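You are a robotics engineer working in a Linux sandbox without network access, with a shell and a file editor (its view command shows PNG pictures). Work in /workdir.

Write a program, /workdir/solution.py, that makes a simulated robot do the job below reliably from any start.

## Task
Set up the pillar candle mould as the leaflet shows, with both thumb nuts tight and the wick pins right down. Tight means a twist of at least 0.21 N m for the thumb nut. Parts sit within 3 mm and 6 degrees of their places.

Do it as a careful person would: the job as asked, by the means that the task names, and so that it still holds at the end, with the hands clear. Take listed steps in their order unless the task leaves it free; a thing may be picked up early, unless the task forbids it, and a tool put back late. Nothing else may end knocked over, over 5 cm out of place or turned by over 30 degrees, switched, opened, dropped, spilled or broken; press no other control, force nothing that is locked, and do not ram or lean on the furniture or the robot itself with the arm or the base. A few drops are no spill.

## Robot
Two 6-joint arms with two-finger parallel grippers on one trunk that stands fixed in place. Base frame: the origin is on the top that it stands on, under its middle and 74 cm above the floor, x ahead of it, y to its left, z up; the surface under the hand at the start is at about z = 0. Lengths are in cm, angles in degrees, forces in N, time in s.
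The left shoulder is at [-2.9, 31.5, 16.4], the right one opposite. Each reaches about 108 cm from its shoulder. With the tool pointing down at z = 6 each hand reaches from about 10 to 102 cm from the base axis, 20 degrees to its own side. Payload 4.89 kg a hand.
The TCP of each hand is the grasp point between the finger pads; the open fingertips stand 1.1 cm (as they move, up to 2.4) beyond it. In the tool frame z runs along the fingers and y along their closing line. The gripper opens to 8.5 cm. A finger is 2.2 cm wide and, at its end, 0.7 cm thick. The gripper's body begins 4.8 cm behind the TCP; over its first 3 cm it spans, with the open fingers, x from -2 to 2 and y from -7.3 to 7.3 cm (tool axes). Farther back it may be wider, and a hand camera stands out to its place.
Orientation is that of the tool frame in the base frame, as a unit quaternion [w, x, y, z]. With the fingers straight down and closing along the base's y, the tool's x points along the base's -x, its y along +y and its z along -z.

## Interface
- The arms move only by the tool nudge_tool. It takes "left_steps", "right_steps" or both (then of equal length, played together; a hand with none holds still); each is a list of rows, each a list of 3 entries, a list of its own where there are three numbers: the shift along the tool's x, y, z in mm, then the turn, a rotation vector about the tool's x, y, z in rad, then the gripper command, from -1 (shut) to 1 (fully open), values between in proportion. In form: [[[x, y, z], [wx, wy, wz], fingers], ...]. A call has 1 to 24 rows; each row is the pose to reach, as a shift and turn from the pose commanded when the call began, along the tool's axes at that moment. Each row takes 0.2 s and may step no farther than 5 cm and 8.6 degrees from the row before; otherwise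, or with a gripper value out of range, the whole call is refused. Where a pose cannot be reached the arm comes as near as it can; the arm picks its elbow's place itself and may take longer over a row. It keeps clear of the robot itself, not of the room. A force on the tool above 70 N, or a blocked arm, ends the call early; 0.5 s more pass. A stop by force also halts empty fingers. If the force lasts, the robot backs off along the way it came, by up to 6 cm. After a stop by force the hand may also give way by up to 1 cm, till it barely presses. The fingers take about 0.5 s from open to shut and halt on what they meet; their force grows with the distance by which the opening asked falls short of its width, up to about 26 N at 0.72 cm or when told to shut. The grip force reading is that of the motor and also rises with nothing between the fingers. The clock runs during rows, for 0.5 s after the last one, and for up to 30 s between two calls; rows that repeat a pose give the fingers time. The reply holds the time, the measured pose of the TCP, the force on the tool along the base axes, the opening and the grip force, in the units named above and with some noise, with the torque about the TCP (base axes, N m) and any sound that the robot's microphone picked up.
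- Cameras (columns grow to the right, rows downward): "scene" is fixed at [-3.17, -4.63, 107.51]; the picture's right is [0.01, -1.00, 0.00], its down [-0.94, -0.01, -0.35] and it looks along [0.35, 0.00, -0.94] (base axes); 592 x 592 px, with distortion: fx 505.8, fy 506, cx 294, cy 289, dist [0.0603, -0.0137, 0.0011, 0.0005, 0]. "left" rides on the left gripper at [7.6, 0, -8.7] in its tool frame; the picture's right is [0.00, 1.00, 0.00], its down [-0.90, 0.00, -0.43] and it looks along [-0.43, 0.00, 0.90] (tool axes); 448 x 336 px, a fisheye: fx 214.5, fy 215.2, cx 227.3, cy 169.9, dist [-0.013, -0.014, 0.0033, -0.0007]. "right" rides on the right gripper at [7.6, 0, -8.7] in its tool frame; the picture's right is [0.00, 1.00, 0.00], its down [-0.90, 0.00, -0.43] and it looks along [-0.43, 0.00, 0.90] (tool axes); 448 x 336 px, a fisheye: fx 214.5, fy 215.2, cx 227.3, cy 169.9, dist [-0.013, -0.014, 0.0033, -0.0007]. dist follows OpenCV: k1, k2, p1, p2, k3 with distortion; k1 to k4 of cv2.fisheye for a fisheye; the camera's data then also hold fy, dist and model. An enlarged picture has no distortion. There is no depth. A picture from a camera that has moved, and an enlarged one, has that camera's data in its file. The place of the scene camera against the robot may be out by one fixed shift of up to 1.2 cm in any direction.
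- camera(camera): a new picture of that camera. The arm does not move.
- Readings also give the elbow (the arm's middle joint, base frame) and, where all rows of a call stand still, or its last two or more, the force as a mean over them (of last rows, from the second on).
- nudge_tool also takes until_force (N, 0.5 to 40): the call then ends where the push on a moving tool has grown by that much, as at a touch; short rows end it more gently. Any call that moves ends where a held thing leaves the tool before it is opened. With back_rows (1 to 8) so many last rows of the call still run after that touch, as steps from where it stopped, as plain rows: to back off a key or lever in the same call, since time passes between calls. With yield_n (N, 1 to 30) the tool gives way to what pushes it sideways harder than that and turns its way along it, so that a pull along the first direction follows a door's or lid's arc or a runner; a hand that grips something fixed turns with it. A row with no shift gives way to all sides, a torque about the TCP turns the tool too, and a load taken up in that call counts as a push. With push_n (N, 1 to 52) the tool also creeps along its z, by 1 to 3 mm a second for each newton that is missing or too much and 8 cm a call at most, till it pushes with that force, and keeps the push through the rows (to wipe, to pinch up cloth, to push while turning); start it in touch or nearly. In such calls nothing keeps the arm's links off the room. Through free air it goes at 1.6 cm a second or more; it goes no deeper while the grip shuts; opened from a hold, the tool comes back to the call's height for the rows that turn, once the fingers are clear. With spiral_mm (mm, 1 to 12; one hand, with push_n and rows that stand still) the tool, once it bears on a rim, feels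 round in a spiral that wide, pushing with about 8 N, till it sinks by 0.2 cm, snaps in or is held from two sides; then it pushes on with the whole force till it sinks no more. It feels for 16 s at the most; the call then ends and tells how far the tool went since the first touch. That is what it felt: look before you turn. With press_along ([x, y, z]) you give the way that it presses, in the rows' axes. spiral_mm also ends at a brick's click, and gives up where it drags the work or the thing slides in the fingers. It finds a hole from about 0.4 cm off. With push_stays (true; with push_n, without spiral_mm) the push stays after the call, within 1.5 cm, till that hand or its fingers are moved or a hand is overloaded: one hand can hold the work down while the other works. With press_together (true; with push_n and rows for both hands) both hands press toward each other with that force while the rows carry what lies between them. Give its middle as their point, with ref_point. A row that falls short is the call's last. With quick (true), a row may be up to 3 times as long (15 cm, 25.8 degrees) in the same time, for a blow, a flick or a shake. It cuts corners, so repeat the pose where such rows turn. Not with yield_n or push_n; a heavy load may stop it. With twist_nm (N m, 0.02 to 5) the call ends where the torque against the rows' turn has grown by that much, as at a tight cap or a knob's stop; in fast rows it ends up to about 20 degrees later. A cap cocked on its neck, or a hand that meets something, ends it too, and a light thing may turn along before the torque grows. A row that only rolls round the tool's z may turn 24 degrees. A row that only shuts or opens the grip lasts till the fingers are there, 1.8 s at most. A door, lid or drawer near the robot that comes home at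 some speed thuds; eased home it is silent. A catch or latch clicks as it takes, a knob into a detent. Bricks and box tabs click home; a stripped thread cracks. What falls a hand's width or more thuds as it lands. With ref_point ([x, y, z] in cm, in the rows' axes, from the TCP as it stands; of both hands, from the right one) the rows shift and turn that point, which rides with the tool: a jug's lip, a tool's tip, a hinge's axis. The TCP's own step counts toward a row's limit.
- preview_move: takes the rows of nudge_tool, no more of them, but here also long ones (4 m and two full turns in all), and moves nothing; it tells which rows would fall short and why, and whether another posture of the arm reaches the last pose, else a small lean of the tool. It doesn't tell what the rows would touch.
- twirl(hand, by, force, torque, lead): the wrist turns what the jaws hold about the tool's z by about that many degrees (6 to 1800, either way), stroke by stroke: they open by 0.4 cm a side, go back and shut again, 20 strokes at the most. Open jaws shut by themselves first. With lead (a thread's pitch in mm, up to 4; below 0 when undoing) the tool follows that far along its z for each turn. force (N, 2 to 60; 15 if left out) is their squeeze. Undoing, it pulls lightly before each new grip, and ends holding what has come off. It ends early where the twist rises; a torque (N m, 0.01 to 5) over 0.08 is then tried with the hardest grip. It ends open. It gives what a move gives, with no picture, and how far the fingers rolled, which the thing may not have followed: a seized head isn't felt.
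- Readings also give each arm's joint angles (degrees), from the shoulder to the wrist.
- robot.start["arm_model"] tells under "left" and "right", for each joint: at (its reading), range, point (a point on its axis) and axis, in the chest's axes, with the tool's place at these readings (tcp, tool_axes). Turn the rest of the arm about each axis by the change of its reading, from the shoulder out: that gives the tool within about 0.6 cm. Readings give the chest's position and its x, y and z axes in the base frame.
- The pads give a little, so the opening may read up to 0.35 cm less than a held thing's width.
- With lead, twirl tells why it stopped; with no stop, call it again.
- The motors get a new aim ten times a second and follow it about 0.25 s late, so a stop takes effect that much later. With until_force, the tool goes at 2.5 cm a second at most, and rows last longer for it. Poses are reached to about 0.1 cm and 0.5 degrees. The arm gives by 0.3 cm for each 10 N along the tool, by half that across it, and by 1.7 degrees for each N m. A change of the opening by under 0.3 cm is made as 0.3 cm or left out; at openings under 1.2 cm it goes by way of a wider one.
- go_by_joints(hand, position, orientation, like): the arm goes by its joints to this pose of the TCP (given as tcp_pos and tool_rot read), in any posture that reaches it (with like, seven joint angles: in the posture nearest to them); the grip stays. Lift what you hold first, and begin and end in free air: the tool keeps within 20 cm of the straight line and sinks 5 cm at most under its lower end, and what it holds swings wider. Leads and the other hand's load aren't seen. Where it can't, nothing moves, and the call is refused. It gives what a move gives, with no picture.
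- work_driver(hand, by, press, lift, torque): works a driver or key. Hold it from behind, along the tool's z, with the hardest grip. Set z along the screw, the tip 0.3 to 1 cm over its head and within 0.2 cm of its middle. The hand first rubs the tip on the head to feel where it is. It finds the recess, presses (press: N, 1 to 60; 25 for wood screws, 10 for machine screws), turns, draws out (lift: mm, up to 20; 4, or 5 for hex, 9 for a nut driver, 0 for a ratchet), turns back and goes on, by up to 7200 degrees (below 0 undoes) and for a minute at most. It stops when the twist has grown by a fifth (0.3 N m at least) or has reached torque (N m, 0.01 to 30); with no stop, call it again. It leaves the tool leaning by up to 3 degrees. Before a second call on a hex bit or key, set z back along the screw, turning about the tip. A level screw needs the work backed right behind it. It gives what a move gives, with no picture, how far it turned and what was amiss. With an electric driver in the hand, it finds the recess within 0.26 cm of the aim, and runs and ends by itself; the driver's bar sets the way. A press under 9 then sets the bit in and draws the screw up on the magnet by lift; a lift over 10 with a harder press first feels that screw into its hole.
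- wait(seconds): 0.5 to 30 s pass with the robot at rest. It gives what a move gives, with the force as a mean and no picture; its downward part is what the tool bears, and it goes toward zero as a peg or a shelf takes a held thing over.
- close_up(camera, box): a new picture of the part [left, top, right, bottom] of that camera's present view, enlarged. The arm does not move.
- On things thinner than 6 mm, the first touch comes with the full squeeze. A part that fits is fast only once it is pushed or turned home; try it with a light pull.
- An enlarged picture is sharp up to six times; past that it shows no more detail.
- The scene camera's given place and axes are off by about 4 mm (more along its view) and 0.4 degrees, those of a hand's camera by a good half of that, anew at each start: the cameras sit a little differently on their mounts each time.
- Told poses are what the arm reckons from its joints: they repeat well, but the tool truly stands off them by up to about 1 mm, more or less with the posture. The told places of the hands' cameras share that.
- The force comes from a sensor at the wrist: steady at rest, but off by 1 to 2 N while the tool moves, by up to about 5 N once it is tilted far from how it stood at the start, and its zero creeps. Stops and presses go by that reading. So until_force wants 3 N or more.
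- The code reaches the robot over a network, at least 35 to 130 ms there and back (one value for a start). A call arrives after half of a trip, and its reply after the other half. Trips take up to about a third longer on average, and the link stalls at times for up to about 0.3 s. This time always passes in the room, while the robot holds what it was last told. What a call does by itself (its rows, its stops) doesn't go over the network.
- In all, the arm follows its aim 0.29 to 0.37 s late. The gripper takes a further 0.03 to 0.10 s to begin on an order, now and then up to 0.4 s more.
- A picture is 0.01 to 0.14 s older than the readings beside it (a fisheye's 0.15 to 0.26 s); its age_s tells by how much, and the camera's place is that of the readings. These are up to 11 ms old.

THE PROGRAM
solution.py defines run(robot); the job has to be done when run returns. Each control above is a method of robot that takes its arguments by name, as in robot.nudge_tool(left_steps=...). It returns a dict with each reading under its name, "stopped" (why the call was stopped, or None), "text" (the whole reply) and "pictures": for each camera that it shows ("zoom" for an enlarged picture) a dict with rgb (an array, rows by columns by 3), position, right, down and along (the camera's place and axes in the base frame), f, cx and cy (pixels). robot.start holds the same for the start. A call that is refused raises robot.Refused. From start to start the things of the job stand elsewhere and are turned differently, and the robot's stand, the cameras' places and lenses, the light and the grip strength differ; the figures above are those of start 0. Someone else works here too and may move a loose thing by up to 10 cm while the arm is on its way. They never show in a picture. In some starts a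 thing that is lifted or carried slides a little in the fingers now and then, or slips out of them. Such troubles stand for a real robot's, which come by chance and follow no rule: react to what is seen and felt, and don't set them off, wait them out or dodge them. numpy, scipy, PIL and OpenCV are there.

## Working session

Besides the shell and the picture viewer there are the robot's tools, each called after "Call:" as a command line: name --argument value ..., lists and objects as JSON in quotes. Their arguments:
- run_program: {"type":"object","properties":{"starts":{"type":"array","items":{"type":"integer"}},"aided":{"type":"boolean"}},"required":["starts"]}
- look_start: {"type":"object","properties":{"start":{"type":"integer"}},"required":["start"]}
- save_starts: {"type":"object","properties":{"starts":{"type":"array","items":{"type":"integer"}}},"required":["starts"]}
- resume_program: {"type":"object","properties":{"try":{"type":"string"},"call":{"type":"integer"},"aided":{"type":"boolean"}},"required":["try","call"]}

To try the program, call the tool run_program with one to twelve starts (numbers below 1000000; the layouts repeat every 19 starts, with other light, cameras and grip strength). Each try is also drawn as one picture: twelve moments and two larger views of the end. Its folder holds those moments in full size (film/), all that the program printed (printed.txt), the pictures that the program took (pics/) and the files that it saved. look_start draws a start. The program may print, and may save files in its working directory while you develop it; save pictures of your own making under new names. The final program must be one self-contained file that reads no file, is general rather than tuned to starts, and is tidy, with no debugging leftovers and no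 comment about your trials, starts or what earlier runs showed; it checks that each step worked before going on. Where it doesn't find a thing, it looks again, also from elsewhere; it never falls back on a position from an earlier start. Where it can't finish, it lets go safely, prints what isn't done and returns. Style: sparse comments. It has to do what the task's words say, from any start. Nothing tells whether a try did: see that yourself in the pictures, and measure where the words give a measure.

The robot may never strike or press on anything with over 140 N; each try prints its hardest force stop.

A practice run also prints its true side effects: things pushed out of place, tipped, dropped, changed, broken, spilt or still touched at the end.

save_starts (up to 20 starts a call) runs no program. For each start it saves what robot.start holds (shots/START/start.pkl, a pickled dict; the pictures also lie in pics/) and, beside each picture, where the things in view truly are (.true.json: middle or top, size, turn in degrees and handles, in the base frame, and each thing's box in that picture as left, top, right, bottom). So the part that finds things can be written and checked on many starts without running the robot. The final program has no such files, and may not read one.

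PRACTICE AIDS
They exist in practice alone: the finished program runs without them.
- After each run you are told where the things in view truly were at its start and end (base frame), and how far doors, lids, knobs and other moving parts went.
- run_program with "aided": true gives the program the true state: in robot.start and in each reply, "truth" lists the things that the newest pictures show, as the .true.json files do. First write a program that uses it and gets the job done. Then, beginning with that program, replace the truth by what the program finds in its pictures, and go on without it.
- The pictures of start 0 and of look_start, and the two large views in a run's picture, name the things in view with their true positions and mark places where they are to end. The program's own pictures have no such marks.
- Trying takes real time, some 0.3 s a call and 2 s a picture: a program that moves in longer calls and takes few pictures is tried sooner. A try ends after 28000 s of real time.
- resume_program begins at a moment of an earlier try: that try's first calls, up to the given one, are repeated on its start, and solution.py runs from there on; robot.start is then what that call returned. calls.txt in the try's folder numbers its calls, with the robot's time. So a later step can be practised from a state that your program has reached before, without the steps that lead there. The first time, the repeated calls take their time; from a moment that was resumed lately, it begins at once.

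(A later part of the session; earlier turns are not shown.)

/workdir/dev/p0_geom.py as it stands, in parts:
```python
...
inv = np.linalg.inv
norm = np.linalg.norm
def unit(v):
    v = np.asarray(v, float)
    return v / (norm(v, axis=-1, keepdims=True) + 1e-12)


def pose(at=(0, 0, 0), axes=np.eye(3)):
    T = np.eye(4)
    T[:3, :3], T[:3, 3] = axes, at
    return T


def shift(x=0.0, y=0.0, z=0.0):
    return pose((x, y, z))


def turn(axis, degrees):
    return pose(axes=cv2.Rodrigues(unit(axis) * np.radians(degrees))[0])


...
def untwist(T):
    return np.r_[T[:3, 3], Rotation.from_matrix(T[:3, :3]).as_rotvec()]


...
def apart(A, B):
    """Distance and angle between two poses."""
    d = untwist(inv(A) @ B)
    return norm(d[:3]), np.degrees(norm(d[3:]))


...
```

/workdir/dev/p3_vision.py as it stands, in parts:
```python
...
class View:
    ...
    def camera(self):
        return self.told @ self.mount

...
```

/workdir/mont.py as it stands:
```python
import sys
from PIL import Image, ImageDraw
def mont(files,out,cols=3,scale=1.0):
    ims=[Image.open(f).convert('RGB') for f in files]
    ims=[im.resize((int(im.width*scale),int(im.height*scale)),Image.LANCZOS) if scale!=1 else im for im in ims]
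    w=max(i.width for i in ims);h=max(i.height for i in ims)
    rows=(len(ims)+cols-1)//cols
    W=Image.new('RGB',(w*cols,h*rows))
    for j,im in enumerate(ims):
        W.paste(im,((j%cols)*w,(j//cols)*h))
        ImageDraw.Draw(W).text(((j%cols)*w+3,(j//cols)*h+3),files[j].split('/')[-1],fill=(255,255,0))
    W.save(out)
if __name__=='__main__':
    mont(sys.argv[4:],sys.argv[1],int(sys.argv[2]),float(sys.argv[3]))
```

View /tmp/b.png

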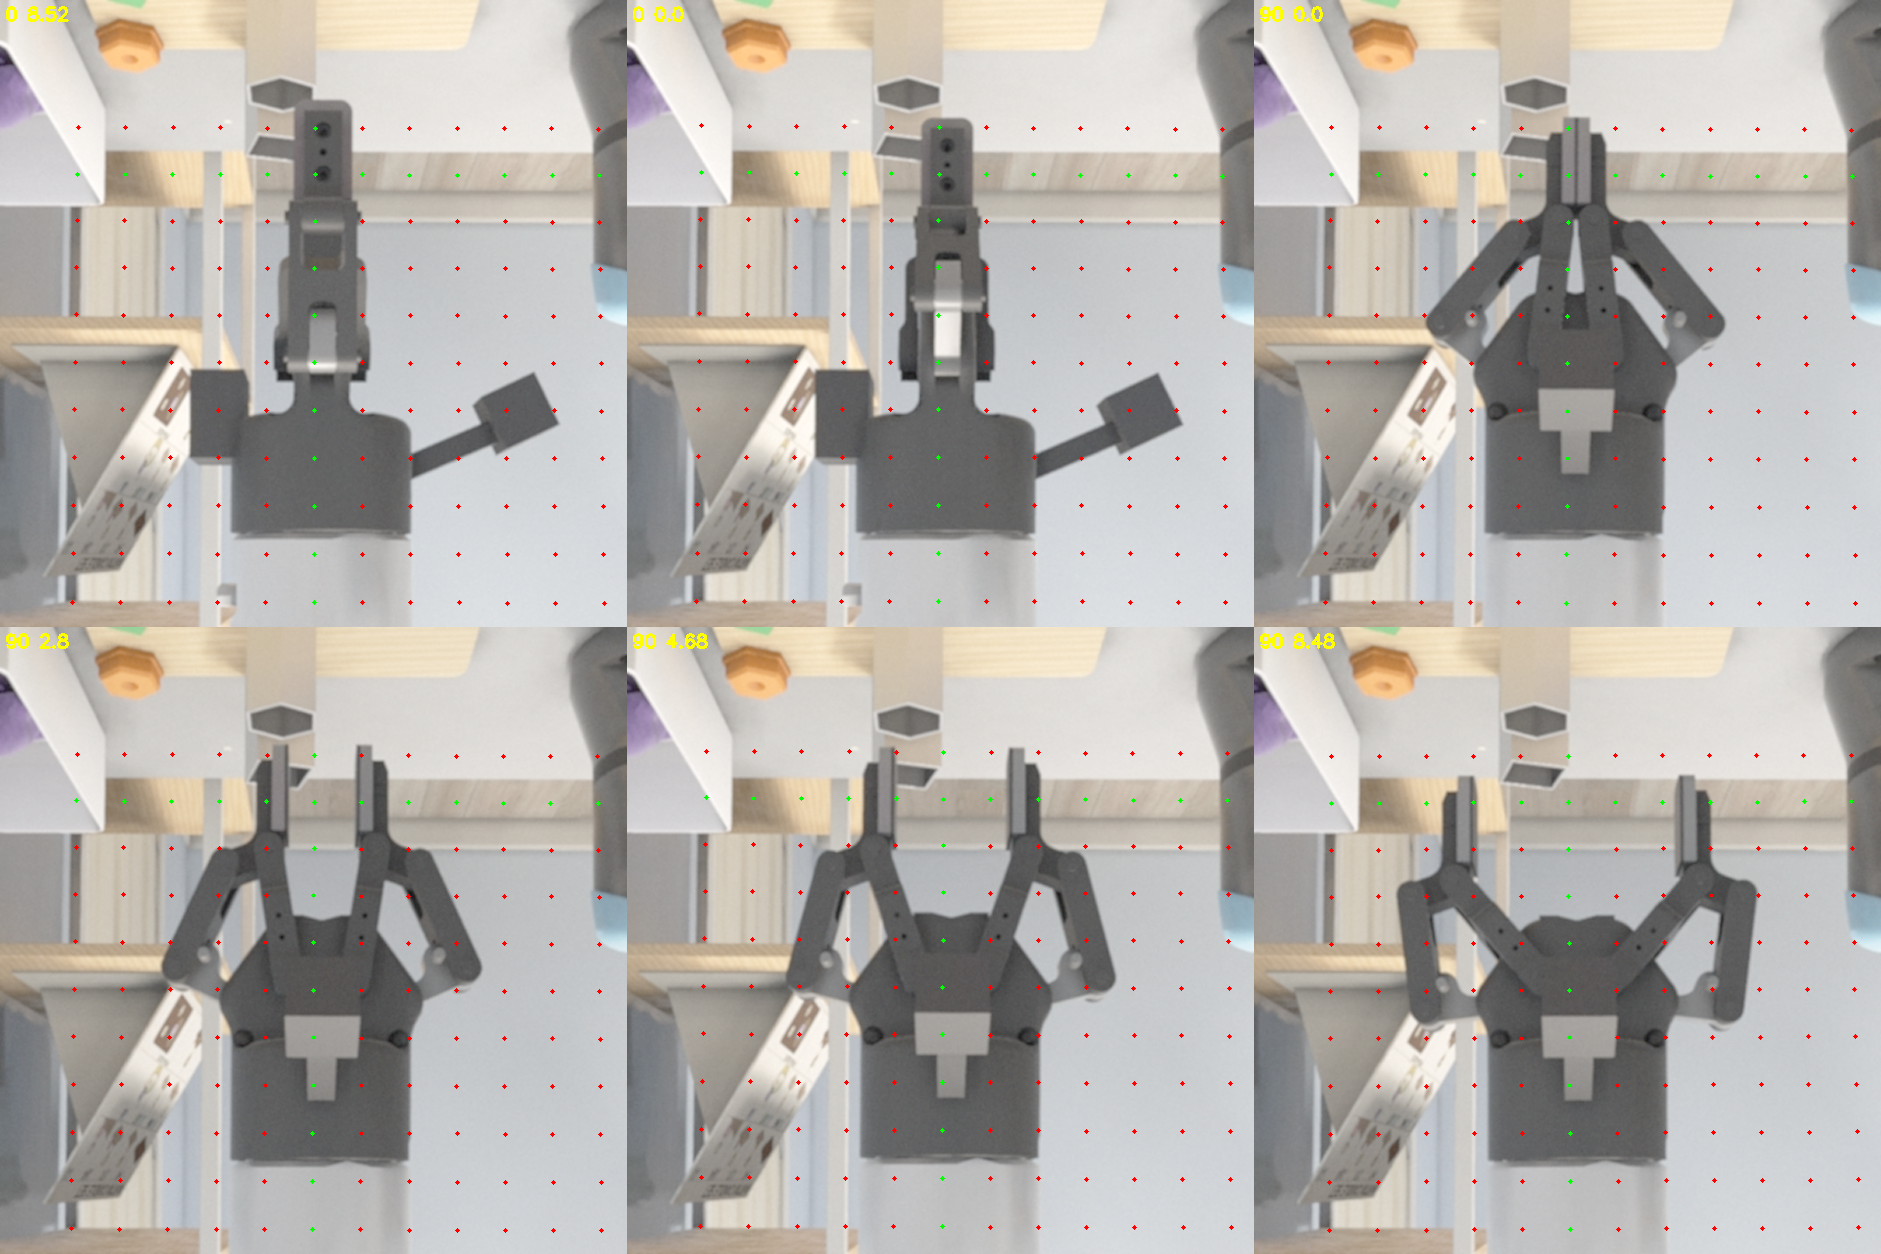

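```bash
cd /workdir/dev
python3 - <<'E'
import pickle,numpy as np
np.set_printoptions(precision=4,suppress=True,linewidth=170)
for i in (0,1,2,5,9,16):
    s=pickle.load(open(f'../shots/{i}/start.pkl','rb'))
    for h in('left','right'):
        m=s['arm_model'][h];p=s['pictures'][h];R=np.array(m['tool_axes']).T
        print(i,h,m['point'][0],R.T@(p['position']-np.array(s[h+'_tcp_pos'])),R.T@p['along'],R.T@p['right'],p['f'],p['cx'],p['cy'],p['rgb'].shape,np.array(s[h+'_tcp_pos'])-m['tcp'])
E
cat > p2_arm.py <<'E'

# ---------------------------------------------------------------- arms

DOWN = pose(axes=np.diag([-1.0, 1.0, -1.0]))
UPPER_ARM, FOREARM, WRIST_OFFSET, WRIST, HAND = 42.5, 39.2, 13.4, 10.0, 24.2
OPEN = 8.5


def upright(at, yaw=0.0, pitch=0.0):
    """A tool pose with the fingers down; at yaw 0 the camera looks along x."""
    return pose(at) @ turn(Z, yaw) @ DOWN @ turn(Y, pitch)


def tip(gap):
    """How far the fingertips stand beyond the TCP."""
    return np.sqrt(5.7 ** 2 - (gap / 2 - 0.6) ** 2) - 3.28


class Linkage:
    """Kinematics of one arm in its elbow-up, wrist-down posture."""

    def __init__(self, start, side):
        model = start["arm_model"][side]
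        self.shoulder = np.add(model["point"][0], start["chest position"])
        self.sign = 1 if side == "left" else -1
        self.limits = np.delete(model["range"], 2, axis=0) + [4, -4]

    def frame(self, j1):
        a = np.radians(-self.sign * j1)
        return np.array([np.cos(a), np.sin(a), 0]), np.array([-np.sin(a), np.cos(a), 0])

    def joints(self, T):
        """The joint angles for this tool pose, or None."""
        z = T[:3, 2]
        w = T[:3, 3] - HAND * z - self.shoulder
        if np.hypot(w[0], w[1]) < WRIST_OFFSET + 3:
            return None
        along = np.sqrt(w[0] ** 2 + w[1] ** 2 - WRIST_OFFSET ** 2)
        j1 = -np.degrees(self.sign * np.arctan2(w[1], w[0]) + np.arctan2(WRIST_OFFSET, along))
        e, n = self.frame(j1)
        if abs(z @ n) > 0.93:
            return None
        axis = unit(np.cross(z, n))
        a, b = along - WRIST * (axis @ e), w[2] - WRIST * axis[2]
        bend = (a * a + b * b - UPPER_ARM ** 2 - FOREARM ** 2) / (2 * UPPER_ARM * FOREARM)
        if abs(bend) > 0.97:
            return None
        j3 = np.arccos(bend)
        j2 = np.arctan2(a, b) - np.arctan2(FOREARM * np.sin(j3), UPPER_ARM + FOREARM * bend)
        j4 = j2 + j3 - np.arctan2(-axis[2], axis @ e)
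        j5 = np.pi / 2 + self.sign * np.arcsin(z @ n)
        j6 = np.arctan2(self.sign * np.cross(axis, T[:3, 0]) @ z, -axis @ T[:3, 0])
        q = np.r_[j1, np.degrees([j2, j3, j4, j5, j6])]
        return q if ((q > self.limits[:, 0]) & (q < self.limits[:, 1])).all() else None

    def chain(self, q):
        """The tool pose, and the links as (start, end, radius), at these joint angles."""
        e, n = self.frame(q[0])
        side = -self.sign * n
        j2, j23, a, j5, j6 = np.radians([q[1], q[1] + q[2], q[1] + q[2] - q[3], q[4] - 90, q[5]])
        elbow = self.shoulder + UPPER_ARM * (np.sin(j2) * e + np.cos(j2) * Z)
        wrist = elbow + FOREARM * (np.sin(j23) * e + np.cos(j23) * Z)
        axis = np.cos(a) * e - np.sin(a) * Z
        centre = wrist + WRIST_OFFSET * side + WRIST * axis
        z = np.cos(j5) * np.cross(n, axis) + self.sign * np.sin(j5) * n
        x = -np.cos(j6) * axis + self.sign * np.sin(j6) * np.cross(z, axis)
        links = [(self.shoulder * [1, 1, 0], self.shoulder, 7.0),
                 (self.shoulder, self.shoulder + 16 * side, 6.5),
                 (self.shoulder + 13.8 * side, elbow + 13.8 * side, 6.0),
                 (elbow + 16 * side, elbow, 6.5),
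                 (elbow, wrist, 5.0),
                 (wrist - 2 * side, wrist + 15 * side, 4.8),
                 (centre - 12 * axis, centre, 4.8),
                 (centre - 2 * z, centre + 7 * z, 4.5)]
        return pose(centre + HAND * z, np.c_[x, np.cross(z, x), z]), links

E
cat > t1.py <<'E'
import types,pickle,sys
S=types.ModuleType('S');exec(''.join(open(f).read() for f in ['p0_geom.py','p1_shapes.py','p2_arm.py']),S.__dict__)
globals().update({k:v for k,v in S.__dict__.items() if not k.startswith('__')})
np.set_printoptions(precision=2,suppress=True,linewidth=170)
for i in (0,3,6):
    s=pickle.load(open(f'../shots/{i}/start.pkl','rb'))
    for h in('left','right'):
        K=Linkage(s,h);m=s['arm_model'][h];T=pose(s[h+'_tcp_pos'],np.array(m['tool_axes']).T)
        q=K.joints(T);print(q-np.delete(m['at'],2),apart(K.chain(q)[0],T))
        # against the given screw model at a far pose
        T2=upright([30,10,15],70,30)@turn(X,20);q=K.joints(T2);d=np.insert(q,2,0)-m['at'];M=np.eye(4)
        for p,a,dq in zip(m['point'],m['axis'],d):
            if norm(a)>0: M=M@pose(p)@turn(a,dq)@inv(pose(p))
        print('   ',apart(shift(0,0,16.4)@M@pose(m['tcp'],np.array(m['tool_axes']).T),T2),apart(K.chain(q)[0],T2))
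E
python3 t1.py
```

```text
0 left [6.0, 42.0, 0.0] [ 7.6136 -0.0636 -8.8269] [-0.4308  0.0001  0.9024] [0.001  1.     0.0004] 214.5 227.3 169.9 (336, 448, 3) [ 0.02  0.03 16.38]
0 right [6.0, -42.0, 0.0] [ 7.5657  0.0565 -8.6838] [-0.4307  0.0004  0.9024] [0.0011 1.     0.0001] 214.5 227.3 169.9 (336, 448, 3) [ 0.02  0.   16.4 ]
1 left [6.0, 42.0, 0.0] [ 7.6047  0.0456 -8.7846] [-0.4311 -0.0007  0.9023] [0.0007 1.     0.0012] 214.5 227.3 169.9 (336, 448, 3) [ 0.01  0.01 16.4 ]
1 right [6.0, -42.0, 0.0] [ 7.5708 -0.0266 -8.6719] [-0.4308 -0.0008  0.9025] [0.0007 1.     0.0012] 214.5 227.3 169.9 (336, 448, 3) [ 0.03  0.01 16.41]
2 left [6.0, 42.0, 0.0] [ 7.6044 -0.0576 -8.7762] [-0.4321  0.0001  0.9018] [0.0011 1.     0.0003] 214.5 227.3 169.9 (336, 448, 3) [ 0.01  0.   16.4 ]
2 right [6.0, -42.0, 0.0] [ 7.5652  0.0178 -8.6955] [-0.4321 -0.      0.9018] [0.001  1.     0.0004] 214.5 227.3 169.9 (336, 448, 3) [ 0.   0.  16.4]
5 left [6.0, 42.0, 0.0] [ 7.628   0.0258 -8.8232] [-0.4288  0.0012  0.9034] [ 0.0002  1.     -0.0013] 214.5 227.3 169.9 (336, 448, 3) [ 0.01  0.   16.38]
5 right [6.0, -42.0, 0.0] [ 7.5391 -0.0215 -8.6908] [-0.4292  0.0011  0.9031] [ 0.0002  1.     -0.0011] 214.5 227.3 169.9 (336, 448, 3) [ 0.01  0.   16.4 ]
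9 left [6.0, 42.0, 0.0] [ 7.57    0.0429 -8.76  ] [-0.4308  0.001   0.9024] [ 0.0003  1.     -0.0009] 214.5 227.3 169.9 (336, 448, 3) [-0.01  0.03 16.39]
9 right [6.0, -42.0, 0.0] [ 7.5792 -0.0362 -8.6808] [-0.4311  0.0012  0.9022] [ 0.0005  1.     -0.001 ] 214.5 227.3 169.9 (336, 448, 3) [ 0.03  0.02 16.4 ]
16 left [6.0, 42.0, 0.0] [ 7.636   0.0072 -8.7723] [-0.4289  0.0011  0.9034] [-0.0003  1.     -0.0013] 214.5 227.3 169.9 (336, 448, 3) [ 0.    0.02 16.39]
16 right [6.0, -42.0, 0.0] [ 7.5435  0.0012 -8.707 ] [-0.4288  0.0009  0.9034] [-0.0005  1.     -0.0012] 214.5 227.3 169.9 (336, 448, 3) [ 0.03  0.01 16.38]
[-0.04 -0.01  0.05  0.04 -0.   -0.05] (np.float64(1.65770043200911e-05), np.float64(4.173373554946809e-05))
    (np.float64(0.0058385566688765374), np.float64(0.006866135571872037)) (np.float64(1.1605134322161435e-11), np.float64(5.120985664966004e-15))
[ 0.04  0.05 -0.01  0.04  0.    0.04] (np.float64(4.960999505283034e-06), np.float64(5.530917245634323e-07))
    (np.float64(0.013227755864684993), np.float64(0.00620301263025109)) (np.float64(1.0970585405572388e-11), np.float64(1.5217293976008078e-14))
[-0.06 -0.07  0.04 -0.02 -0.   -0.05] (np.float64(6.050000119131962e-07), np.float64(1.2147781560350538e-06))
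    (np.float64(0.029072474530554365), np.float64(0.005246776490550977)) (np.float64(1.1619063182937406e-11), np.float64(1.4128095815387673e-14))
[ 0.05  0.   -0.02 -0.01 -0.    0.06] (np.float64(3.0250000398947633e-06), np.float64(1.8941364997565918e-05))
    (np.float64(0.02265216330061404), np.float64(0.006662835581071692)) (np.float64(1.0923176417598199e-11), np.float64(1.446326349400409e-14))
[-0.01  0.01 -0.04 -0.03  0.   -0.  ] (np.float64(1.9359999297771928e-06), np.float64(2.5799107486664647e-06))
    (np.float64(0.017740602321942363), np.float64(0.005133442036459883)) (np.float64(1.1605611226110903e-11), np.float64(2.3703957189988828e-14))
[-0.01 -0.   -0.02 -0.02  0.   -0.01] (np.float64(1.2099999266160813e-07), np.float64(1.145917248418024e-06))
    (np.float64(0.022264146413652992), np.float64(0.009812570902051733)) (np.float64(1.0943498428940138e-11), np.float64(5.980564235889041e-15))
```

```bash
cd /workdir/dev && cat > x4.py <<'E'
import pickle
class A:
    def __init__(s,robot,side):
        s.r=robot;s.side=side;s.K=Linkage(robot.start,side);s.read(robot.start)
    def read(s,r):
        q=r[s.side+'_tool_rot'];s.aim=pose(r[s.side+'_tcp_pos'],Rotation.from_quat([*q[1:],q[0]]).as_matrix())
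    def follow(s,path):
        for i in range(0,len(path),24):
            rows=[untwist(inv(s.aim)@T) for T in path[i:i+24]]
            r=s.r.nudge_tool(**{s.side+'_steps':[[list(map(float,d[:3]*10)),list(map(float,d[3:])),1] for d in rows]})
            s.aim=path[i:i+24][-1]
            if r['stopped']: print('STOP',r['stopped']);s.read(r);return
    def go(s,T):
        a,b=s.K.joints(s.aim),s.K.joints(T)
        fine=[s.K.chain(a+(b-a)*t)[0] for t in np.linspace(0,1,30)]
        c=max(max(apart(p,q)[0]/4.5,apart(p,q)[1]/8) for p,q in zip(fine,fine[1:]));n=int(c*29)+1
        s.follow([s.K.chain(a+(b-a)*t)[0] for t in np.linspace(0,1,n+1)[1:]])
    def survey(s,T):
        s.go(T);aim=s.aim;s.read(s.r.wait(seconds=.7))
        for y in (0,130):
            for x in (10,144,278):
                z=s.r.close_up(camera=s.side,box=[x,y,x+160,y+160])['pictures']['zoom']
        c=inv(s.aim)@pose(z['position'],np.c_[z['right'],z['down'],z['along']])
        if s.r.start['left_tcp_pos'][0]==38.68: print(s.side,np.round(apart(aim,s.aim),2),c[:3,3].round(2),c[:3,2].round(4))
def run(robot):
    L,R=A(robot,'left'),A(robot,'right')
    for a in (L,R): a.go(upright([*a.aim[:2,3],35]))
    R.go(upright([30,-50,35]))
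    L.survey(upright([40,0,33]));L.survey(upright([40,34,33]));L.survey(upright([30,22,33],90));L.survey(upright([32,44,33],-90))
    L.go(upright([32,52,35]))
    R.survey(upright([38,-28,33]));R.survey(upright([32,-14,33],-90));R.survey(upright([32,-8,33],90))
E
cat p0_geom.py p2_arm.py x4.py > ../solution.py
```

```text
(no output)
```

Call:
run_program --starts '[0,1,3,5,7,10,12,14,15,16]'

```text
start 0: the program ran to its end; ended at 41 s after 60 calls; force stops 0; side effects: none; picture: runs/007_start0/film.png
truly, at the start (base frame, cm): mould base middle [33.0, -1.2, 6.2], turned 141.0 degrees; round seal middle [24.1, 29.5, 2.3], turned 164.0 degrees; round mould tube middle [18.4, 17.1, 4.3], turned 43.0 degrees; wick pin middle [31.7, -34.9, 7.2], turned -90.0 degrees; hexagonal seal middle [47.6, 40.6, 2.3], turned 97.0 degrees; hexagonal mould tube middle [35.7, 32.2, 5.7], turned 149.0 degrees; wick pin middle [37.7, -34.9, 7.2], turned -90.0 degrees; square seal middle [46.3, 31.3, 2.3], turned -116.0 degrees; square mould tube middle [36.2, 41.0, 5.7], turned 164.0 degrees; wick pin middle [43.7, -34.9, 7.2], turned -90.0 degrees; clamp bar middle [35.8, -19.5, 3.0], turned 0.0 degrees; thumb nut middle [26.5, -30.4, 2.2], turned 149.0 degrees; thumb nut middle [38.8, -27.5, 2.2], turned 90.0 degrees; napkin middle [35.8, -51.8, 1.6], its own corners [[33.5, -56.1, 0.1], [28.0, -50.7, 0.4], [31.8, -40.6, 2.8], [45.5, -58.1, 0.1]], 34% lying open; clamp board middle [35.8, -27.5, 2.5], turned -90.0 degrees; mould leaflet middle [62.2, -1.9, 13.3], turned -91.0 degrees
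truly, at the end (base frame, cm): mould base middle [33.0, -1.2, 6.2], turned 141.0 degrees; round seal middle [24.1, 29.5, 2.3], turned 164.0 degrees; round mould tube middle [18.4, 17.1, 4.3], turned 43.0 degrees; wick pin middle [31.7, -34.9, 7.2], turned -90.0 degrees; hexagonal seal middle [47.6, 40.6, 2.3], turned 97.0 degrees; hexagonal mould tube middle [35.7, 32.2, 5.7], turned 149.0 degrees; wick pin middle [37.7, -34.9, 7.2], turned -90.0 degrees; square seal middle [46.3, 31.3, 2.3], turned -116.0 degrees; square mould tube middle [36.2, 41.0, 5.7], turned 164.0 degrees; wick pin middle [43.7, -34.9, 7.2], turned -90.0 degrees; clamp bar middle [35.8, -19.5, 3.0], turned 0.0 degrees; thumb nut middle [26.5, -30.4, 2.2], turned 149.0 degrees; thumb nut middle [38.8, -27.5, 2.2], turned 90.0 degrees; clamp board middle [35.8, -27.5, 2.5], turned -90.0 degrees; mould leaflet middle [62.2, -1.9, 13.3], turned -91.0 degrees; tube board middle [35.8, 30.5, 0.7], turned -90.0 degrees
left [0.05 0.16] [ 7.59 -0.09 -8.8 ] [-4.305e-01  4.000e-04  9.026e-01]
left [0.18 0.16] [ 7.63 -0.08 -8.81] [-4.313e-01  3.000e-04  9.022e-01]
left [0.08 0.58] [ 7.6   0.02 -8.82] [-0.4293 -0.      0.9031]
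left [0.12 0.48] [ 7.46 -0.03 -8.81] [-0.4293  0.0011  0.9032]
right [0.06 0.  ] [ 7.56  0.03 -8.66] [-4.315e-01  6.000e-04  9.021e-01]
right [0.07 0.14] [ 7.59 -0.03 -8.66] [-0.4307  0.0021  0.9025]
right [0.1  0.37] [ 7.54  0.   -8.68] [-4.310e-01 -6.000e-04  9.024e-01]

start 1: the program ran to its end; ended at 42 s after 60 calls; force stops 0; side effects: none; picture: runs/007_start1/film.png
truly, at the start (base frame, cm): mould base middle [29.0, 0.1, 6.2], turned -140.0 degrees; round seal middle [21.9, 33.1, 2.3], turned 134.0 degrees; round mould tube middle [14.6, 17.7, 4.3], turned 144.0 degrees; wick pin middle [26.7, -34.3, 7.2], turned -89.0 degrees; hexagonal seal middle [31.9, 19.2, 2.3], turned 162.0 degrees; hexagonal mould tube middle [41.4, 25.2, 5.7], turned -57.0 degrees; wick pin middle [32.6, -34.2, 7.2], turned -89.0 degrees; square seal middle [33.6, 29.3, 2.3], turned -149.0 degrees; square mould tube middle [29.9, 49.6, 2.2], turned -172.0 degrees; wick pin middle [38.7, -34.0, 7.2], turned -89.0 degrees; clamp bar middle [30.4, -18.7, 3.0], turned 1.0 degrees; thumb nut middle [22.9, -27.6, 2.2], turned 159.0 degrees; thumb nut middle [33.6, -26.7, 2.2], turned 91.0 degrees; mould leaflet middle [57.2, 1.0, 13.3], turned -93.0 degrees; napkin middle [30.8, -51.8, 1.6], its own corners [[28.5, -56.1, 0.1], [23.0, -50.7, 0.4], [26.9, -40.3, 2.9], [40.5, -58.1, 0.1]], 34% lying open; clamp board middle [30.6, -26.7, 2.5], turned -89.0 degrees
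truly, at the end (base frame, cm): mould base middle [29.0, 0.1, 6.2], turned -140.0 degrees; round seal middle [21.9, 33.1, 2.3], turned 134.0 degrees; round mould tube middle [14.6, 17.7, 4.3], turned 144.0 degrees; wick pin middle [26.7, -34.3, 7.2], turned -89.0 degrees; hexagonal seal middle [31.9, 19.2, 2.3], turned 162.0 degrees; hexagonal mould tube middle [41.4, 25.2, 5.7], turned -57.0 degrees; wick pin middle [32.6, -34.2, 7.2], turned -89.0 degrees; square seal middle [33.6, 29.3, 2.3], turned -149.0 degrees; square mould tube middle [29.9, 49.6, 2.2], turned -172.0 degrees; wick pin middle [38.7, -34.0, 7.2], turned -89.0 degrees; clamp bar middle [30.4, -18.7, 3.0], turned 1.0 degrees; thumb nut middle [22.9, -27.6, 2.2], turned 159.0 degrees; thumb nut middle [33.6, -26.7, 2.2], turned 91.0 degrees; mould leaflet middle [57.2, 1.0, 13.3], turned -93.0 degrees; clamp board middle [30.6, -26.7, 2.5], turned -89.0 degrees; tube board middle [30.8, 30.5, 0.7], turned -90.0 degrees

start 3: the program ran to its end; ended at 43 s after 60 calls; force stops 0; side effects: none; picture: runs/007_start3/film.png
truly, at the start (base frame, cm): mould base middle [25.0, -1.1, 6.2], turned -166.0 degrees; round seal middle [15.1, 24.5, 2.1], turned 80.0 degrees; round mould tube middle [22.1, 38.9, 5.7], turned -108.0 degrees; wick pin middle [26.5, -32.3, 7.2], turned -87.0 degrees; hexagonal seal middle [29.4, 31.2, 2.3], turned 162.0 degrees; hexagonal mould tube middle [31.6, 41.0, 5.7], turned -80.0 degrees; wick pin middle [32.5, -32.0, 7.2], turned -87.0 degrees; square seal middle [40.8, 23.3, 2.3], turned 85.0 degrees; square mould tube middle [38.0, 30.9, 5.7], turned 28.0 degrees; wick pin middle [38.5, -31.7, 7.2], turned -87.0 degrees; clamp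 bar middle [29.8, -16.6, 3.0], turned 3.0 degrees; thumb nut middle [23.2, -25.0, 2.2], turned 93.0 degrees; thumb nut middle [33.2, -24.5, 2.2], turned 93.0 degrees; purple t-shirt middle [59.4, 42.5, 3.9], its own corners (two of the hem, then the upper outer ends) [[51.4, 43.0, 0.6], [59.0, 44.8, 0.5], [61.1, 32.7, 0.5], [53.4, 49.8, 0.7]], the middle of its top edge [68.6, 37.3, 0.5], 17% lying open; laundry basket middle [58.6, 41.5, 4.5], turned -90.0 degrees; napkin middle [30.8, -51.8, 1.6], its own corners [[28.5, -56.1, 0.1], [23.0, -50.7, 0.4], [26.9, -40.3, 2.9], [40.5, -58.1, 0.1]], 34% lying open
truly, at the end (base frame, cm): mould base middle [25.0, -1.1, 6.2], turned -166.0 degrees; round seal middle [15.1, 24.5, 2.1], turned 80.0 degrees; round mould tube middle [22.2, 39.2, 5.7], turned -107.0 degrees; wick pin middle [26.5, -32.3, 7.2], turned -87.0 degrees; hexagonal seal middle [29.4, 31.2, 2.3], turned 162.0 degrees; hexagonal mould tube middle [31.7, 41.0, 5.7], turned -80.0 degrees; wick pin middle [32.5, -32.0, 7.2], turned -87.0 degrees; square seal middle [40.8, 23.3, 2.3], turned 85.0 degrees; square mould tube middle [38.0, 30.9, 5.7], turned 28.0 degrees; wick pin middle [38.5, -31.7, 7.2], turned -87.0 degrees; clamp bar middle [29.8, -16.6, 3.0], turned 3.0 degrees; thumb nut middle [23.2, -25.0, 2.2], turned 93.0 degrees; thumb nut middle [33.2, -24.5, 2.2], turned 93.0 degrees; mould leaflet middle [57.3, 2.7, 13.3], turned -87.0 degrees; clamp board middle [30.2, -24.6, 2.5], turned -87.0 degrees; tube board middle [29.6, 31.5, 0.7], turned -90.0 degrees

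start 5: the program ran to its end; ended at 47 s after 60 calls; force stops 0; side effects: none; picture: runs/007_start5/film.png
truly, at the start (base frame, cm): mould base middle [28.4, 0.1, 6.2], turned -85.0 degrees; round seal middle [16.0, 26.0, 2.0], turned -154.0 degrees; round mould tube middle [18.8, 40.3, 5.7], turned -141.0 degrees; wick pin middle [26.7, -35.0, 7.2], turned -90.0 degrees; hexagonal seal middle [38.2, 27.7, 2.3], turned -34.0 degrees; hexagonal mould tube middle [34.1, 36.1, 5.7], turned -11.0 degrees; wick pin middle [32.7, -35.0, 7.2], turned -90.0 degrees; square seal middle [39.5, 16.8, 1.8], turned -24.0 degrees; square mould tube middle [41.8, 49.8, 2.2], turned -142.0 degrees; wick pin middle [38.7, -35.0, 7.2], turned -90.0 degrees; clamp bar middle [30.8, -19.5, 3.0], turned 0.0 degrees; thumb nut middle [23.8, -27.5, 2.2], turned 90.0 degrees; thumb nut middle [33.8, -27.5, 2.2], turned 90.0 degrees; mould leaflet middle [56.9, -6.1, 13.3], turned -89.0 degrees; clamp board middle [30.8, -27.5, 2.5], turned -90.0 degrees; napkin middle [30.8, -51.8, 1.6], its own corners [[28.4, -56.1, 0.1], [23.0, -50.8, 0.4], [26.8, -40.6, 2.8], [40.5, -58.1, 0.1]], 34% lying open
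truly, at the end (base frame, cm): mould base middle [28.4, 0.1, 6.2], turned -85.0 degrees; round seal middle [16.0, 26.0, 2.0], turned -154.0 degrees; round mould tube middle [17.8, 46.9, 2.5], turned -166.0 degrees; wick pin middle [26.7, -35.0, 7.2], turned -90.0 degrees; hexagonal seal middle [38.2, 27.7, 2.3], turned -34.0 degrees; hexagonal mould tube middle [34.1, 36.1, 5.7], turned -11.0 degrees; wick pin middle [32.7, -35.0, 7.2], turned -90.0 degrees; square seal middle [39.5, 16.8, 1.8], turned -24.0 degrees; square mould tube middle [41.8, 49.8, 2.2], turned -142.0 degrees; wick pin middle [38.7, -35.0, 7.2], turned -90.0 degrees; clamp bar middle [30.8, -19.5, 3.0], turned 0.0 degrees; thumb nut middle [23.8, -27.5, 2.2], turned 90.0 degrees; thumb nut middle [33.8, -27.5, 2.2], turned 90.0 degrees; mould leaflet middle [56.9, -6.1, 13.3], turned -89.0 degrees; clamp board middle [30.8, -27.5, 2.5], turned -90.0 degrees; tube board middle [30.8, 30.5, 0.7], turned -90.0 degrees
left [0.05 0.11] [ 7.63  0.07 -8.79] [-4.299e-01  5.000e-04  9.028e-01]
left [0.07 0.11] [ 7.63  0.05 -8.78] [-4.303e-01  8.000e-04  9.027e-01]
left [0.05 0.44] [ 7.5   0.06 -8.79] [-0.4312  0.0011  0.9023]
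left [0.13 0.23] [ 7.61 -0.06 -8.8 ] [-0.4289 -0.0021  0.9033]
right [0.04 0.  ] [ 7.56 -0.02 -8.68] [-0.4295  0.001   0.903 ]
right [0.05 0.23] [ 7.55  0.04 -8.69] [-0.4279 -0.0011  0.9039]
right [0.07 0.5 ] [ 7.6  -0.01 -8.71] [-4.307e-01 -7.000e-04  9.025e-01]

start 7: the program ran to its end; ended at 42 s after 60 calls; force stops 0; side effects: none; picture: runs/007_start7/film.png
truly, at the start (base frame, cm): mould base middle [25.1, -0.9, 6.2], turned 151.0 degrees; round seal middle [20.3, 34.0, 2.3], turned 48.0 degrees; round mould tube middle [23.5, 48.4, 2.5], turned -179.0 degrees; wick pin middle [26.7, -34.9, 7.2], turned -90.0 degrees; hexagonal seal middle [29.1, 26.7, 2.3], turned 14.0 degrees; hexagonal mould tube middle [29.0, 34.6, 5.7], turned -4.0 degrees; wick pin middle [32.7, -34.9, 7.2], turned -90.0 degrees; square seal middle [42.9, 34.4, 2.3], turned -173.0 degrees; square mould tube middle [31.2, 11.5, 2.2], turned -167.0 degrees; wick pin middle [38.7, -34.9, 7.2], turned -90.0 degrees; clamp bar middle [30.8, -19.5, 3.0], turned 0.0 degrees; thumb nut middle [23.8, -27.5, 2.2], turned 90.0 degrees; thumb nut middle [33.8, -27.5, 2.2], turned 90.0 degrees; napkin middle [30.8, -51.8, 1.6], its own corners [[28.5, -56.1, 0.1], [23.0, -50.7, 0.4], [26.8, -40.6, 2.8], [40.5, -58.1, 0.1]], 34% lying open; mould leaflet middle [56.1, 1.9, 13.3], turned -90.0 degrees; clamp board middle [30.8, -27.5, 2.5], turned -90.0 degrees
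truly, at the end (base frame, cm): mould base middle [25.1, -0.9, 6.2], turned 151.0 degrees; round seal middle [20.3, 34.0, 2.3], turned 48.0 degrees; round mould tube middle [23.5, 48.4, 2.5], turned -179.0 degrees; wick pin middle [26.7, -34.9, 7.2], turned -90.0 degrees; hexagonal seal middle [29.1, 26.7, 2.3], turned 14.0 degrees; hexagonal mould tube middle [29.0, 34.6, 5.7], turned -4.0 degrees; wick pin middle [32.7, -34.9, 7.2], turned -90.0 degrees; square seal middle [42.9, 34.4, 2.3], turned -173.0 degrees; square mould tube middle [31.2, 11.5, 2.2], turned -167.0 degrees; wick pin middle [38.7, -34.9, 7.2], turned -90.0 degrees; clamp bar middle [30.8, -19.5, 3.0], turned 0.0 degrees; thumb nut middle [23.8, -27.5, 2.2], turned 90.0 degrees; thumb nut middle [33.8, -27.5, 2.2], turned 90.0 degrees; mould leaflet middle [56.1, 1.9, 13.3], turned -90.0 degrees; clamp board middle [30.8, -27.5, 2.5], turned -90.0 degrees; tube board middle [30.8, 30.5, 0.7], turned -90.0 degrees

start 10: the program ran to its end; ended at 43 s after 60 calls; force stops 0; side effects: none; picture: runs/007_start10/film.png
truly, at the start (base frame, cm): mould base middle [30.3, 2.8, 6.2], turned -159.0 degrees; round seal middle [18.3, 34.5, 2.3], turned -170.0 degrees; round mould tube middle [14.4, 23.7, 4.3], turned 57.0 degrees; wick pin middle [25.6, -28.3, 7.2], turned -93.0 degrees; hexagonal seal middle [35.2, 22.9, 2.1], turned 172.0 degrees; hexagonal mould tube middle [38.6, 36.0, 5.7], turned -97.0 degrees; wick pin middle [31.6, -28.7, 7.2], turned -93.0 degrees; square seal middle [42.1, 29.5, 2.3], turned -94.0 degrees; square mould tube middle [32.8, 54.8, 2.2], turned 166.0 degrees; wick pin middle [37.6, -29.0, 7.2], turned -93.0 degrees; clamp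 bar middle [30.5, -13.1, 3.0], turned -3.0 degrees; thumb nut middle [23.1, -20.7, 2.2], turned 87.0 degrees; thumb nut middle [33.1, -21.3, 2.2], turned 87.0 degrees; mould leaflet middle [56.9, 3.6, 13.3], turned -88.0 degrees; napkin middle [30.8, -46.8, 1.6], its own corners [[28.5, -51.1, 0.1], [23.0, -45.7, 0.4], [26.9, -35.3, 2.9], [40.5, -53.1, 0.1]], 34% lying open; clamp board middle [30.1, -21.1, 2.5], turned -93.0 degrees
truly, at the end (base frame, cm): mould base middle [30.3, 2.8, 6.2], turned -159.0 degrees; round seal middle [18.3, 34.5, 2.3], turned -170.0 degrees; round mould tube middle [14.4, 23.7, 4.3], turned 57.0 degrees; wick pin middle [25.6, -28.3, 7.2], turned -93.0 degrees; hexagonal seal middle [35.2, 22.9, 2.1], turned 172.0 degrees; hexagonal mould tube middle [38.6, 36.0, 5.7], turned -97.0 degrees; wick pin middle [31.6, -28.7, 7.2], turned -93.0 degrees; square seal middle [42.1, 29.5, 2.3], turned -94.0 degrees; square mould tube middle [32.8, 54.8, 2.2], turned 166.0 degrees; wick pin middle [37.6, -29.0, 7.2], turned -93.0 degrees; clamp bar middle [30.5, -13.1, 3.0], turned -3.0 degrees; thumb nut middle [23.1, -20.7, 2.2], turned 87.0 degrees; thumb nut middle [33.1, -21.3, 2.2], turned 87.0 degrees; clamp board middle [30.1, -21.1, 2.5], turned -93.0 degrees; mould leaflet middle [56.9, 3.6, 13.3], turned -88.0 degrees; tube board middle [30.8, 35.5, 0.7], turned -90.0 degrees

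start 12: the program ran to its end; ended at 42 s after 60 calls; force stops 0; side effects: none; picture: runs/007_start12/film.png
truly, at the start (base frame, cm): mould base middle [35.4, 1.5, 6.2], turned 154.0 degrees; round seal middle [17.4, 27.4, 0.9], turned -37.0 degrees; round mould tube middle [23.3, 39.4, 5.7], turned 173.0 degrees; wick pin middle [31.3, -32.8, 7.2], turned -87.0 degrees; hexagonal seal middle [38.3, 21.8, 2.3], turned 77.0 degrees; hexagonal mould tube middle [34.6, 35.6, 5.7], turned -123.0 degrees; wick pin middle [37.3, -32.5, 7.2], turned -87.0 degrees; square seal middle [46.1, 28.6, 2.3], turned 26.0 degrees; square mould tube middle [47.5, 49.1, 2.2], turned 113.0 degrees; wick pin middle [43.3, -32.1, 7.2], turned -87.0 degrees; clamp bar middle [34.5, -17.2, 3.0], turned 3.0 degrees; thumb nut middle [28.0, -25.6, 2.2], turned 93.0 degrees; thumb nut middle [37.9, -25.0, 2.2], turned 93.0 degrees; mould leaflet middle [62.0, 4.2, 13.3], turned -90.0 degrees; napkin middle [35.8, -51.8, 1.6], its own corners [[33.5, -56.1, 0.1], [28.0, -50.7, 0.4], [31.9, -40.3, 2.9], [45.5, -58.1, 0.1]], 34% lying open; clamp board middle [35.0, -25.2, 2.5], turned -87.0 degrees
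truly, at the end (base frame, cm): mould base middle [35.4, 1.5, 6.2], turned 154.0 degrees; round seal middle [17.4, 27.4, 0.9], turned -37.0 degrees; round mould tube middle [23.3, 39.4, 5.7], turned 173.0 degrees; wick pin middle [31.3, -32.8, 7.2], turned -87.0 degrees; hexagonal seal middle [38.3, 21.8, 2.3], turned 77.0 degrees; hexagonal mould tube middle [34.6, 35.6, 5.7], turned -123.0 degrees; wick pin middle [37.3, -32.5, 7.2], turned -87.0 degrees; square seal middle [46.1, 28.6, 2.3], turned 26.0 degrees; square mould tube middle [47.5, 49.1, 2.2], turned 113.0 degrees; wick pin middle [43.3, -32.1, 7.2], turned -87.0 degrees; clamp bar middle [34.5, -17.2, 3.0], turned 3.0 degrees; thumb nut middle [28.0, -25.6, 2.2], turned 93.0 degrees; thumb nut middle [37.9, -25.0, 2.2], turned 93.0 degrees; clamp board middle [35.0, -25.2, 2.5], turned -87.0 degrees; mould leaflet middle [62.0, 4.2, 13.3], turned -90.0 degrees; tube board middle [35.8, 30.5, 0.7], turned -90.0 degrees

start 14: the program ran to its end; ended at 42 s after 60 calls; force stops 0; side effects: none; picture: runs/007_start14/film.png
truly, at the start (base frame, cm): mould base middle [31.0, -4.1, 6.2], turned -167.0 degrees; round seal middle [19.7, 20.4, 1.6], turned -101.0 degrees; round mould tube middle [16.9, 29.9, 2.5], turned -89.0 degrees; wick pin middle [30.4, -36.2, 7.2], turned -89.0 degrees; hexagonal seal middle [47.7, 28.3, 2.3], turned -88.0 degrees; hexagonal mould tube middle [32.4, 20.7, 5.7], turned 141.0 degrees; wick pin middle [36.4, -36.1, 7.2], turned -89.0 degrees; square seal middle [42.0, 21.3, 2.3], turned 102.0 degrees; square mould tube middle [35.3, 44.4, 2.2], turned 159.0 degrees; wick pin middle [42.4, -36.1, 7.2], turned -89.0 degrees; clamp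 bar middle [34.3, -20.7, 3.0], turned 1.0 degrees; thumb nut middle [27.4, -28.8, 2.2], turned 91.0 degrees; thumb nut middle [37.4, -28.7, 2.2], turned 91.0 degrees; napkin middle [35.9, -56.8, 1.6], its own corners [[33.5, -61.1, 0.1], [28.0, -55.7, 0.4], [31.9, -45.3, 2.9], [45.5, -63.1, 0.1]], 34% lying open; mould leaflet middle [61.7, -4.0, 13.3], turned -88.0 degrees; clamp board middle [34.4, -28.7, 2.5], turned -89.0 degrees
truly, at the end (base frame, cm): mould base middle [31.0, -4.1, 6.2], turned -167.0 degrees; round seal middle [19.7, 20.4, 1.6], turned -101.0 degrees; round mould tube middle [16.9, 29.9, 2.5], turned -89.0 degrees; wick pin middle [30.4, -36.2, 7.2], turned -89.0 degrees; hexagonal seal middle [47.7, 28.3, 2.3], turned -88.0 degrees; hexagonal mould tube middle [32.4, 20.7, 5.7], turned 141.0 degrees; wick pin middle [36.4, -36.1, 7.2], turned -89.0 degrees; square seal middle [42.0, 21.3, 2.3], turned 102.0 degrees; square mould tube middle [35.3, 44.4, 2.2], turned 159.0 degrees; wick pin middle [42.4, -36.1, 7.2], turned -89.0 degrees; clamp bar middle [34.3, -20.7, 3.0], turned 1.0 degrees; thumb nut middle [27.4, -28.8, 2.2], turned 91.0 degrees; thumb nut middle [37.4, -28.7, 2.2], turned 91.0 degrees; mould leaflet middle [61.7, -4.0, 13.3], turned -88.0 degrees; clamp board middle [34.4, -28.7, 2.5], turned -89.0 degrees; tube board middle [35.8, 25.5, 0.7], turned -90.0 degrees

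start 15: the program ran to its end; ended at 43 s after 60 calls; force stops 0; side effects: none; picture: runs/007_start15/film.png
truly, at the start (base frame, cm): mould base middle [37.0, -4.0, 6.2], turned 116.0 degrees; round seal middle [25.8, 24.6, 2.3], turned -149.0 degrees; round mould tube middle [15.6, 30.2, 2.5], turned -71.0 degrees; wick pin middle [30.4, -39.6, 7.2], turned -90.0 degrees; hexagonal seal middle [37.6, 16.4, 2.3], turned 28.0 degrees; hexagonal mould tube middle [35.7, 30.7, 5.7], turned -89.0 degrees; wick pin middle [36.4, -39.6, 7.2], turned -90.0 degrees; square seal middle [45.8, 36.1, 2.3], turned -13.0 degrees; square mould tube middle [42.2, 28.6, 5.7], turned -1.0 degrees; wick pin middle [42.4, -39.6, 7.2], turned -90.0 degrees; clamp bar middle [34.6, -24.1, 3.0], turned 0.0 degrees; thumb nut middle [27.5, -32.1, 2.2], turned 90.0 degrees; thumb nut middle [37.5, -32.2, 2.2], turned 90.0 degrees; napkin middle [35.9, -56.8, 1.6], its own corners [[33.5, -61.1, 0.1], [28.0, -55.7, 0.4], [31.9, -45.3, 2.9], [45.5, -63.1, 0.1]], 34% lying open; mould leaflet middle [62.8, -2.6, 13.3], turned -90.0 degrees; clamp board middle [34.5, -32.1, 2.5], turned -90.0 degrees
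truly, at the end (base frame, cm): mould base middle [37.0, -4.0, 6.2], turned 116.0 degrees; round seal middle [25.8, 24.6, 2.3], turned -149.0 degrees; round mould tube middle [15.6, 30.2, 2.5], turned -71.0 degrees; wick pin middle [30.4, -39.6, 7.2], turned -90.0 degrees; hexagonal seal middle [37.6, 16.4, 2.3], turned 28.0 degrees; hexagonal mould tube middle [35.7, 30.7, 5.7], turned -89.0 degrees; wick pin middle [36.4, -39.6, 7.2], turned -90.0 degrees; square seal middle [45.8, 36.1, 2.3], turned -13.0 degrees; square mould tube middle [42.2, 28.6, 5.7], turned -1.0 degrees; wick pin middle [42.4, -39.6, 7.2], turned -90.0 degrees; clamp bar middle [34.6, -24.1, 3.0], turned 0.0 degrees; thumb nut middle [27.5, -32.1, 2.2], turned 90.0 degrees; thumb nut middle [37.5, -32.2, 2.2], turned 90.0 degrees; mould leaflet middle [62.8, -2.6, 13.3], turned -90.0 degrees; clamp board middle [34.5, -32.1, 2.5], turned -90.0 degrees; tube board middle [35.8, 24.7, 0.7], turned -89.0 degrees

start 16: the program ran to its end; ended at 40 s after 60 calls; force stops 0; side effects: none; picture: runs/007_start16/film.png
truly, at the start (base frame, cm): mould base middle [25.2, 1.9, 6.2], turned 3.0 degrees; round seal middle [16.3, 31.6, 2.1], turned 56.0 degrees; round mould tube middle [15.2, 53.7, 2.5], turned 21.0 degrees; wick pin middle [26.7, -29.9, 7.2], turned -90.0 degrees; hexagonal seal middle [38.9, 22.4, 1.9], turned 41.0 degrees; hexagonal mould tube middle [30.2, 47.4, 5.7], turned -2.0 degrees; wick pin middle [32.7, -29.9, 7.2], turned -90.0 degrees; square seal middle [39.8, 29.5, 2.3], turned -90.0 degrees; square mould tube middle [27.9, 26.0, 5.7], turned 95.0 degrees; wick pin middle [38.7, -29.9, 7.2], turned -90.0 degrees; clamp bar middle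 [30.8, -14.5, 3.0], turned 0.0 degrees; thumb nut middle [22.1, -26.3, 2.2], turned 69.0 degrees; thumb nut middle [33.8, -22.5, 2.2], turned 90.0 degrees; napkin middle [30.8, -46.8, 1.6], its own corners [[28.5, -51.1, 0.1], [23.0, -45.7, 0.4], [26.8, -35.6, 2.8], [40.5, -53.1, 0.1]], 34% lying open; mould leaflet middle [57.9, 4.6, 13.3], turned -88.0 degrees; clamp board middle [30.8, -22.5, 2.5], turned -90.0 degrees
truly, at the end (base frame, cm): mould base middle [25.2, 1.9, 6.2], turned 3.0 degrees; round seal middle [16.3, 31.6, 2.1], turned 56.0 degrees; round mould tube middle [15.2, 53.7, 2.5], turned 21.0 degrees; wick pin middle [26.7, -29.9, 7.2], turned -90.0 degrees; hexagonal seal middle [38.9, 22.4, 1.9], turned 41.0 degrees; hexagonal mould tube middle [30.2, 47.4, 5.7], turned -2.0 degrees; wick pin middle [32.7, -29.9, 7.2], turned -90.0 degrees; square seal middle [39.8, 29.5, 2.3], turned -90.0 degrees; square mould tube middle [27.9, 26.0, 5.7], turned 95.0 degrees; wick pin middle [38.7, -29.9, 7.2], turned -90.0 degrees; clamp bar middle [30.8, -14.5, 3.0], turned 0.0 degrees; thumb nut middle [22.1, -26.3, 2.2], turned 69.0 degrees; thumb nut middle [33.8, -22.5, 2.2], turned 90.0 degrees; clamp board middle [30.8, -22.5, 2.5], turned -90.0 degrees; mould leaflet middle [57.9, 4.6, 13.3], turned -88.0 degrees; tube board middle [30.8, 35.5, 0.7], turned -90.0 degrees
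```

```bash
cd /workdir; ls runs/007_start5/film; python3 mont.py /tmp/a.png 4 0.7 runs/007_start5/film/*.png
```

```text
00_0s.png
01_5s.png
02_5s.png
03_11s.png
04_16s.png
05_24s.png
06_24s.png
07_29s.png
08_37s.png
09_44s.png
10_44s.png
11_47s.png
```

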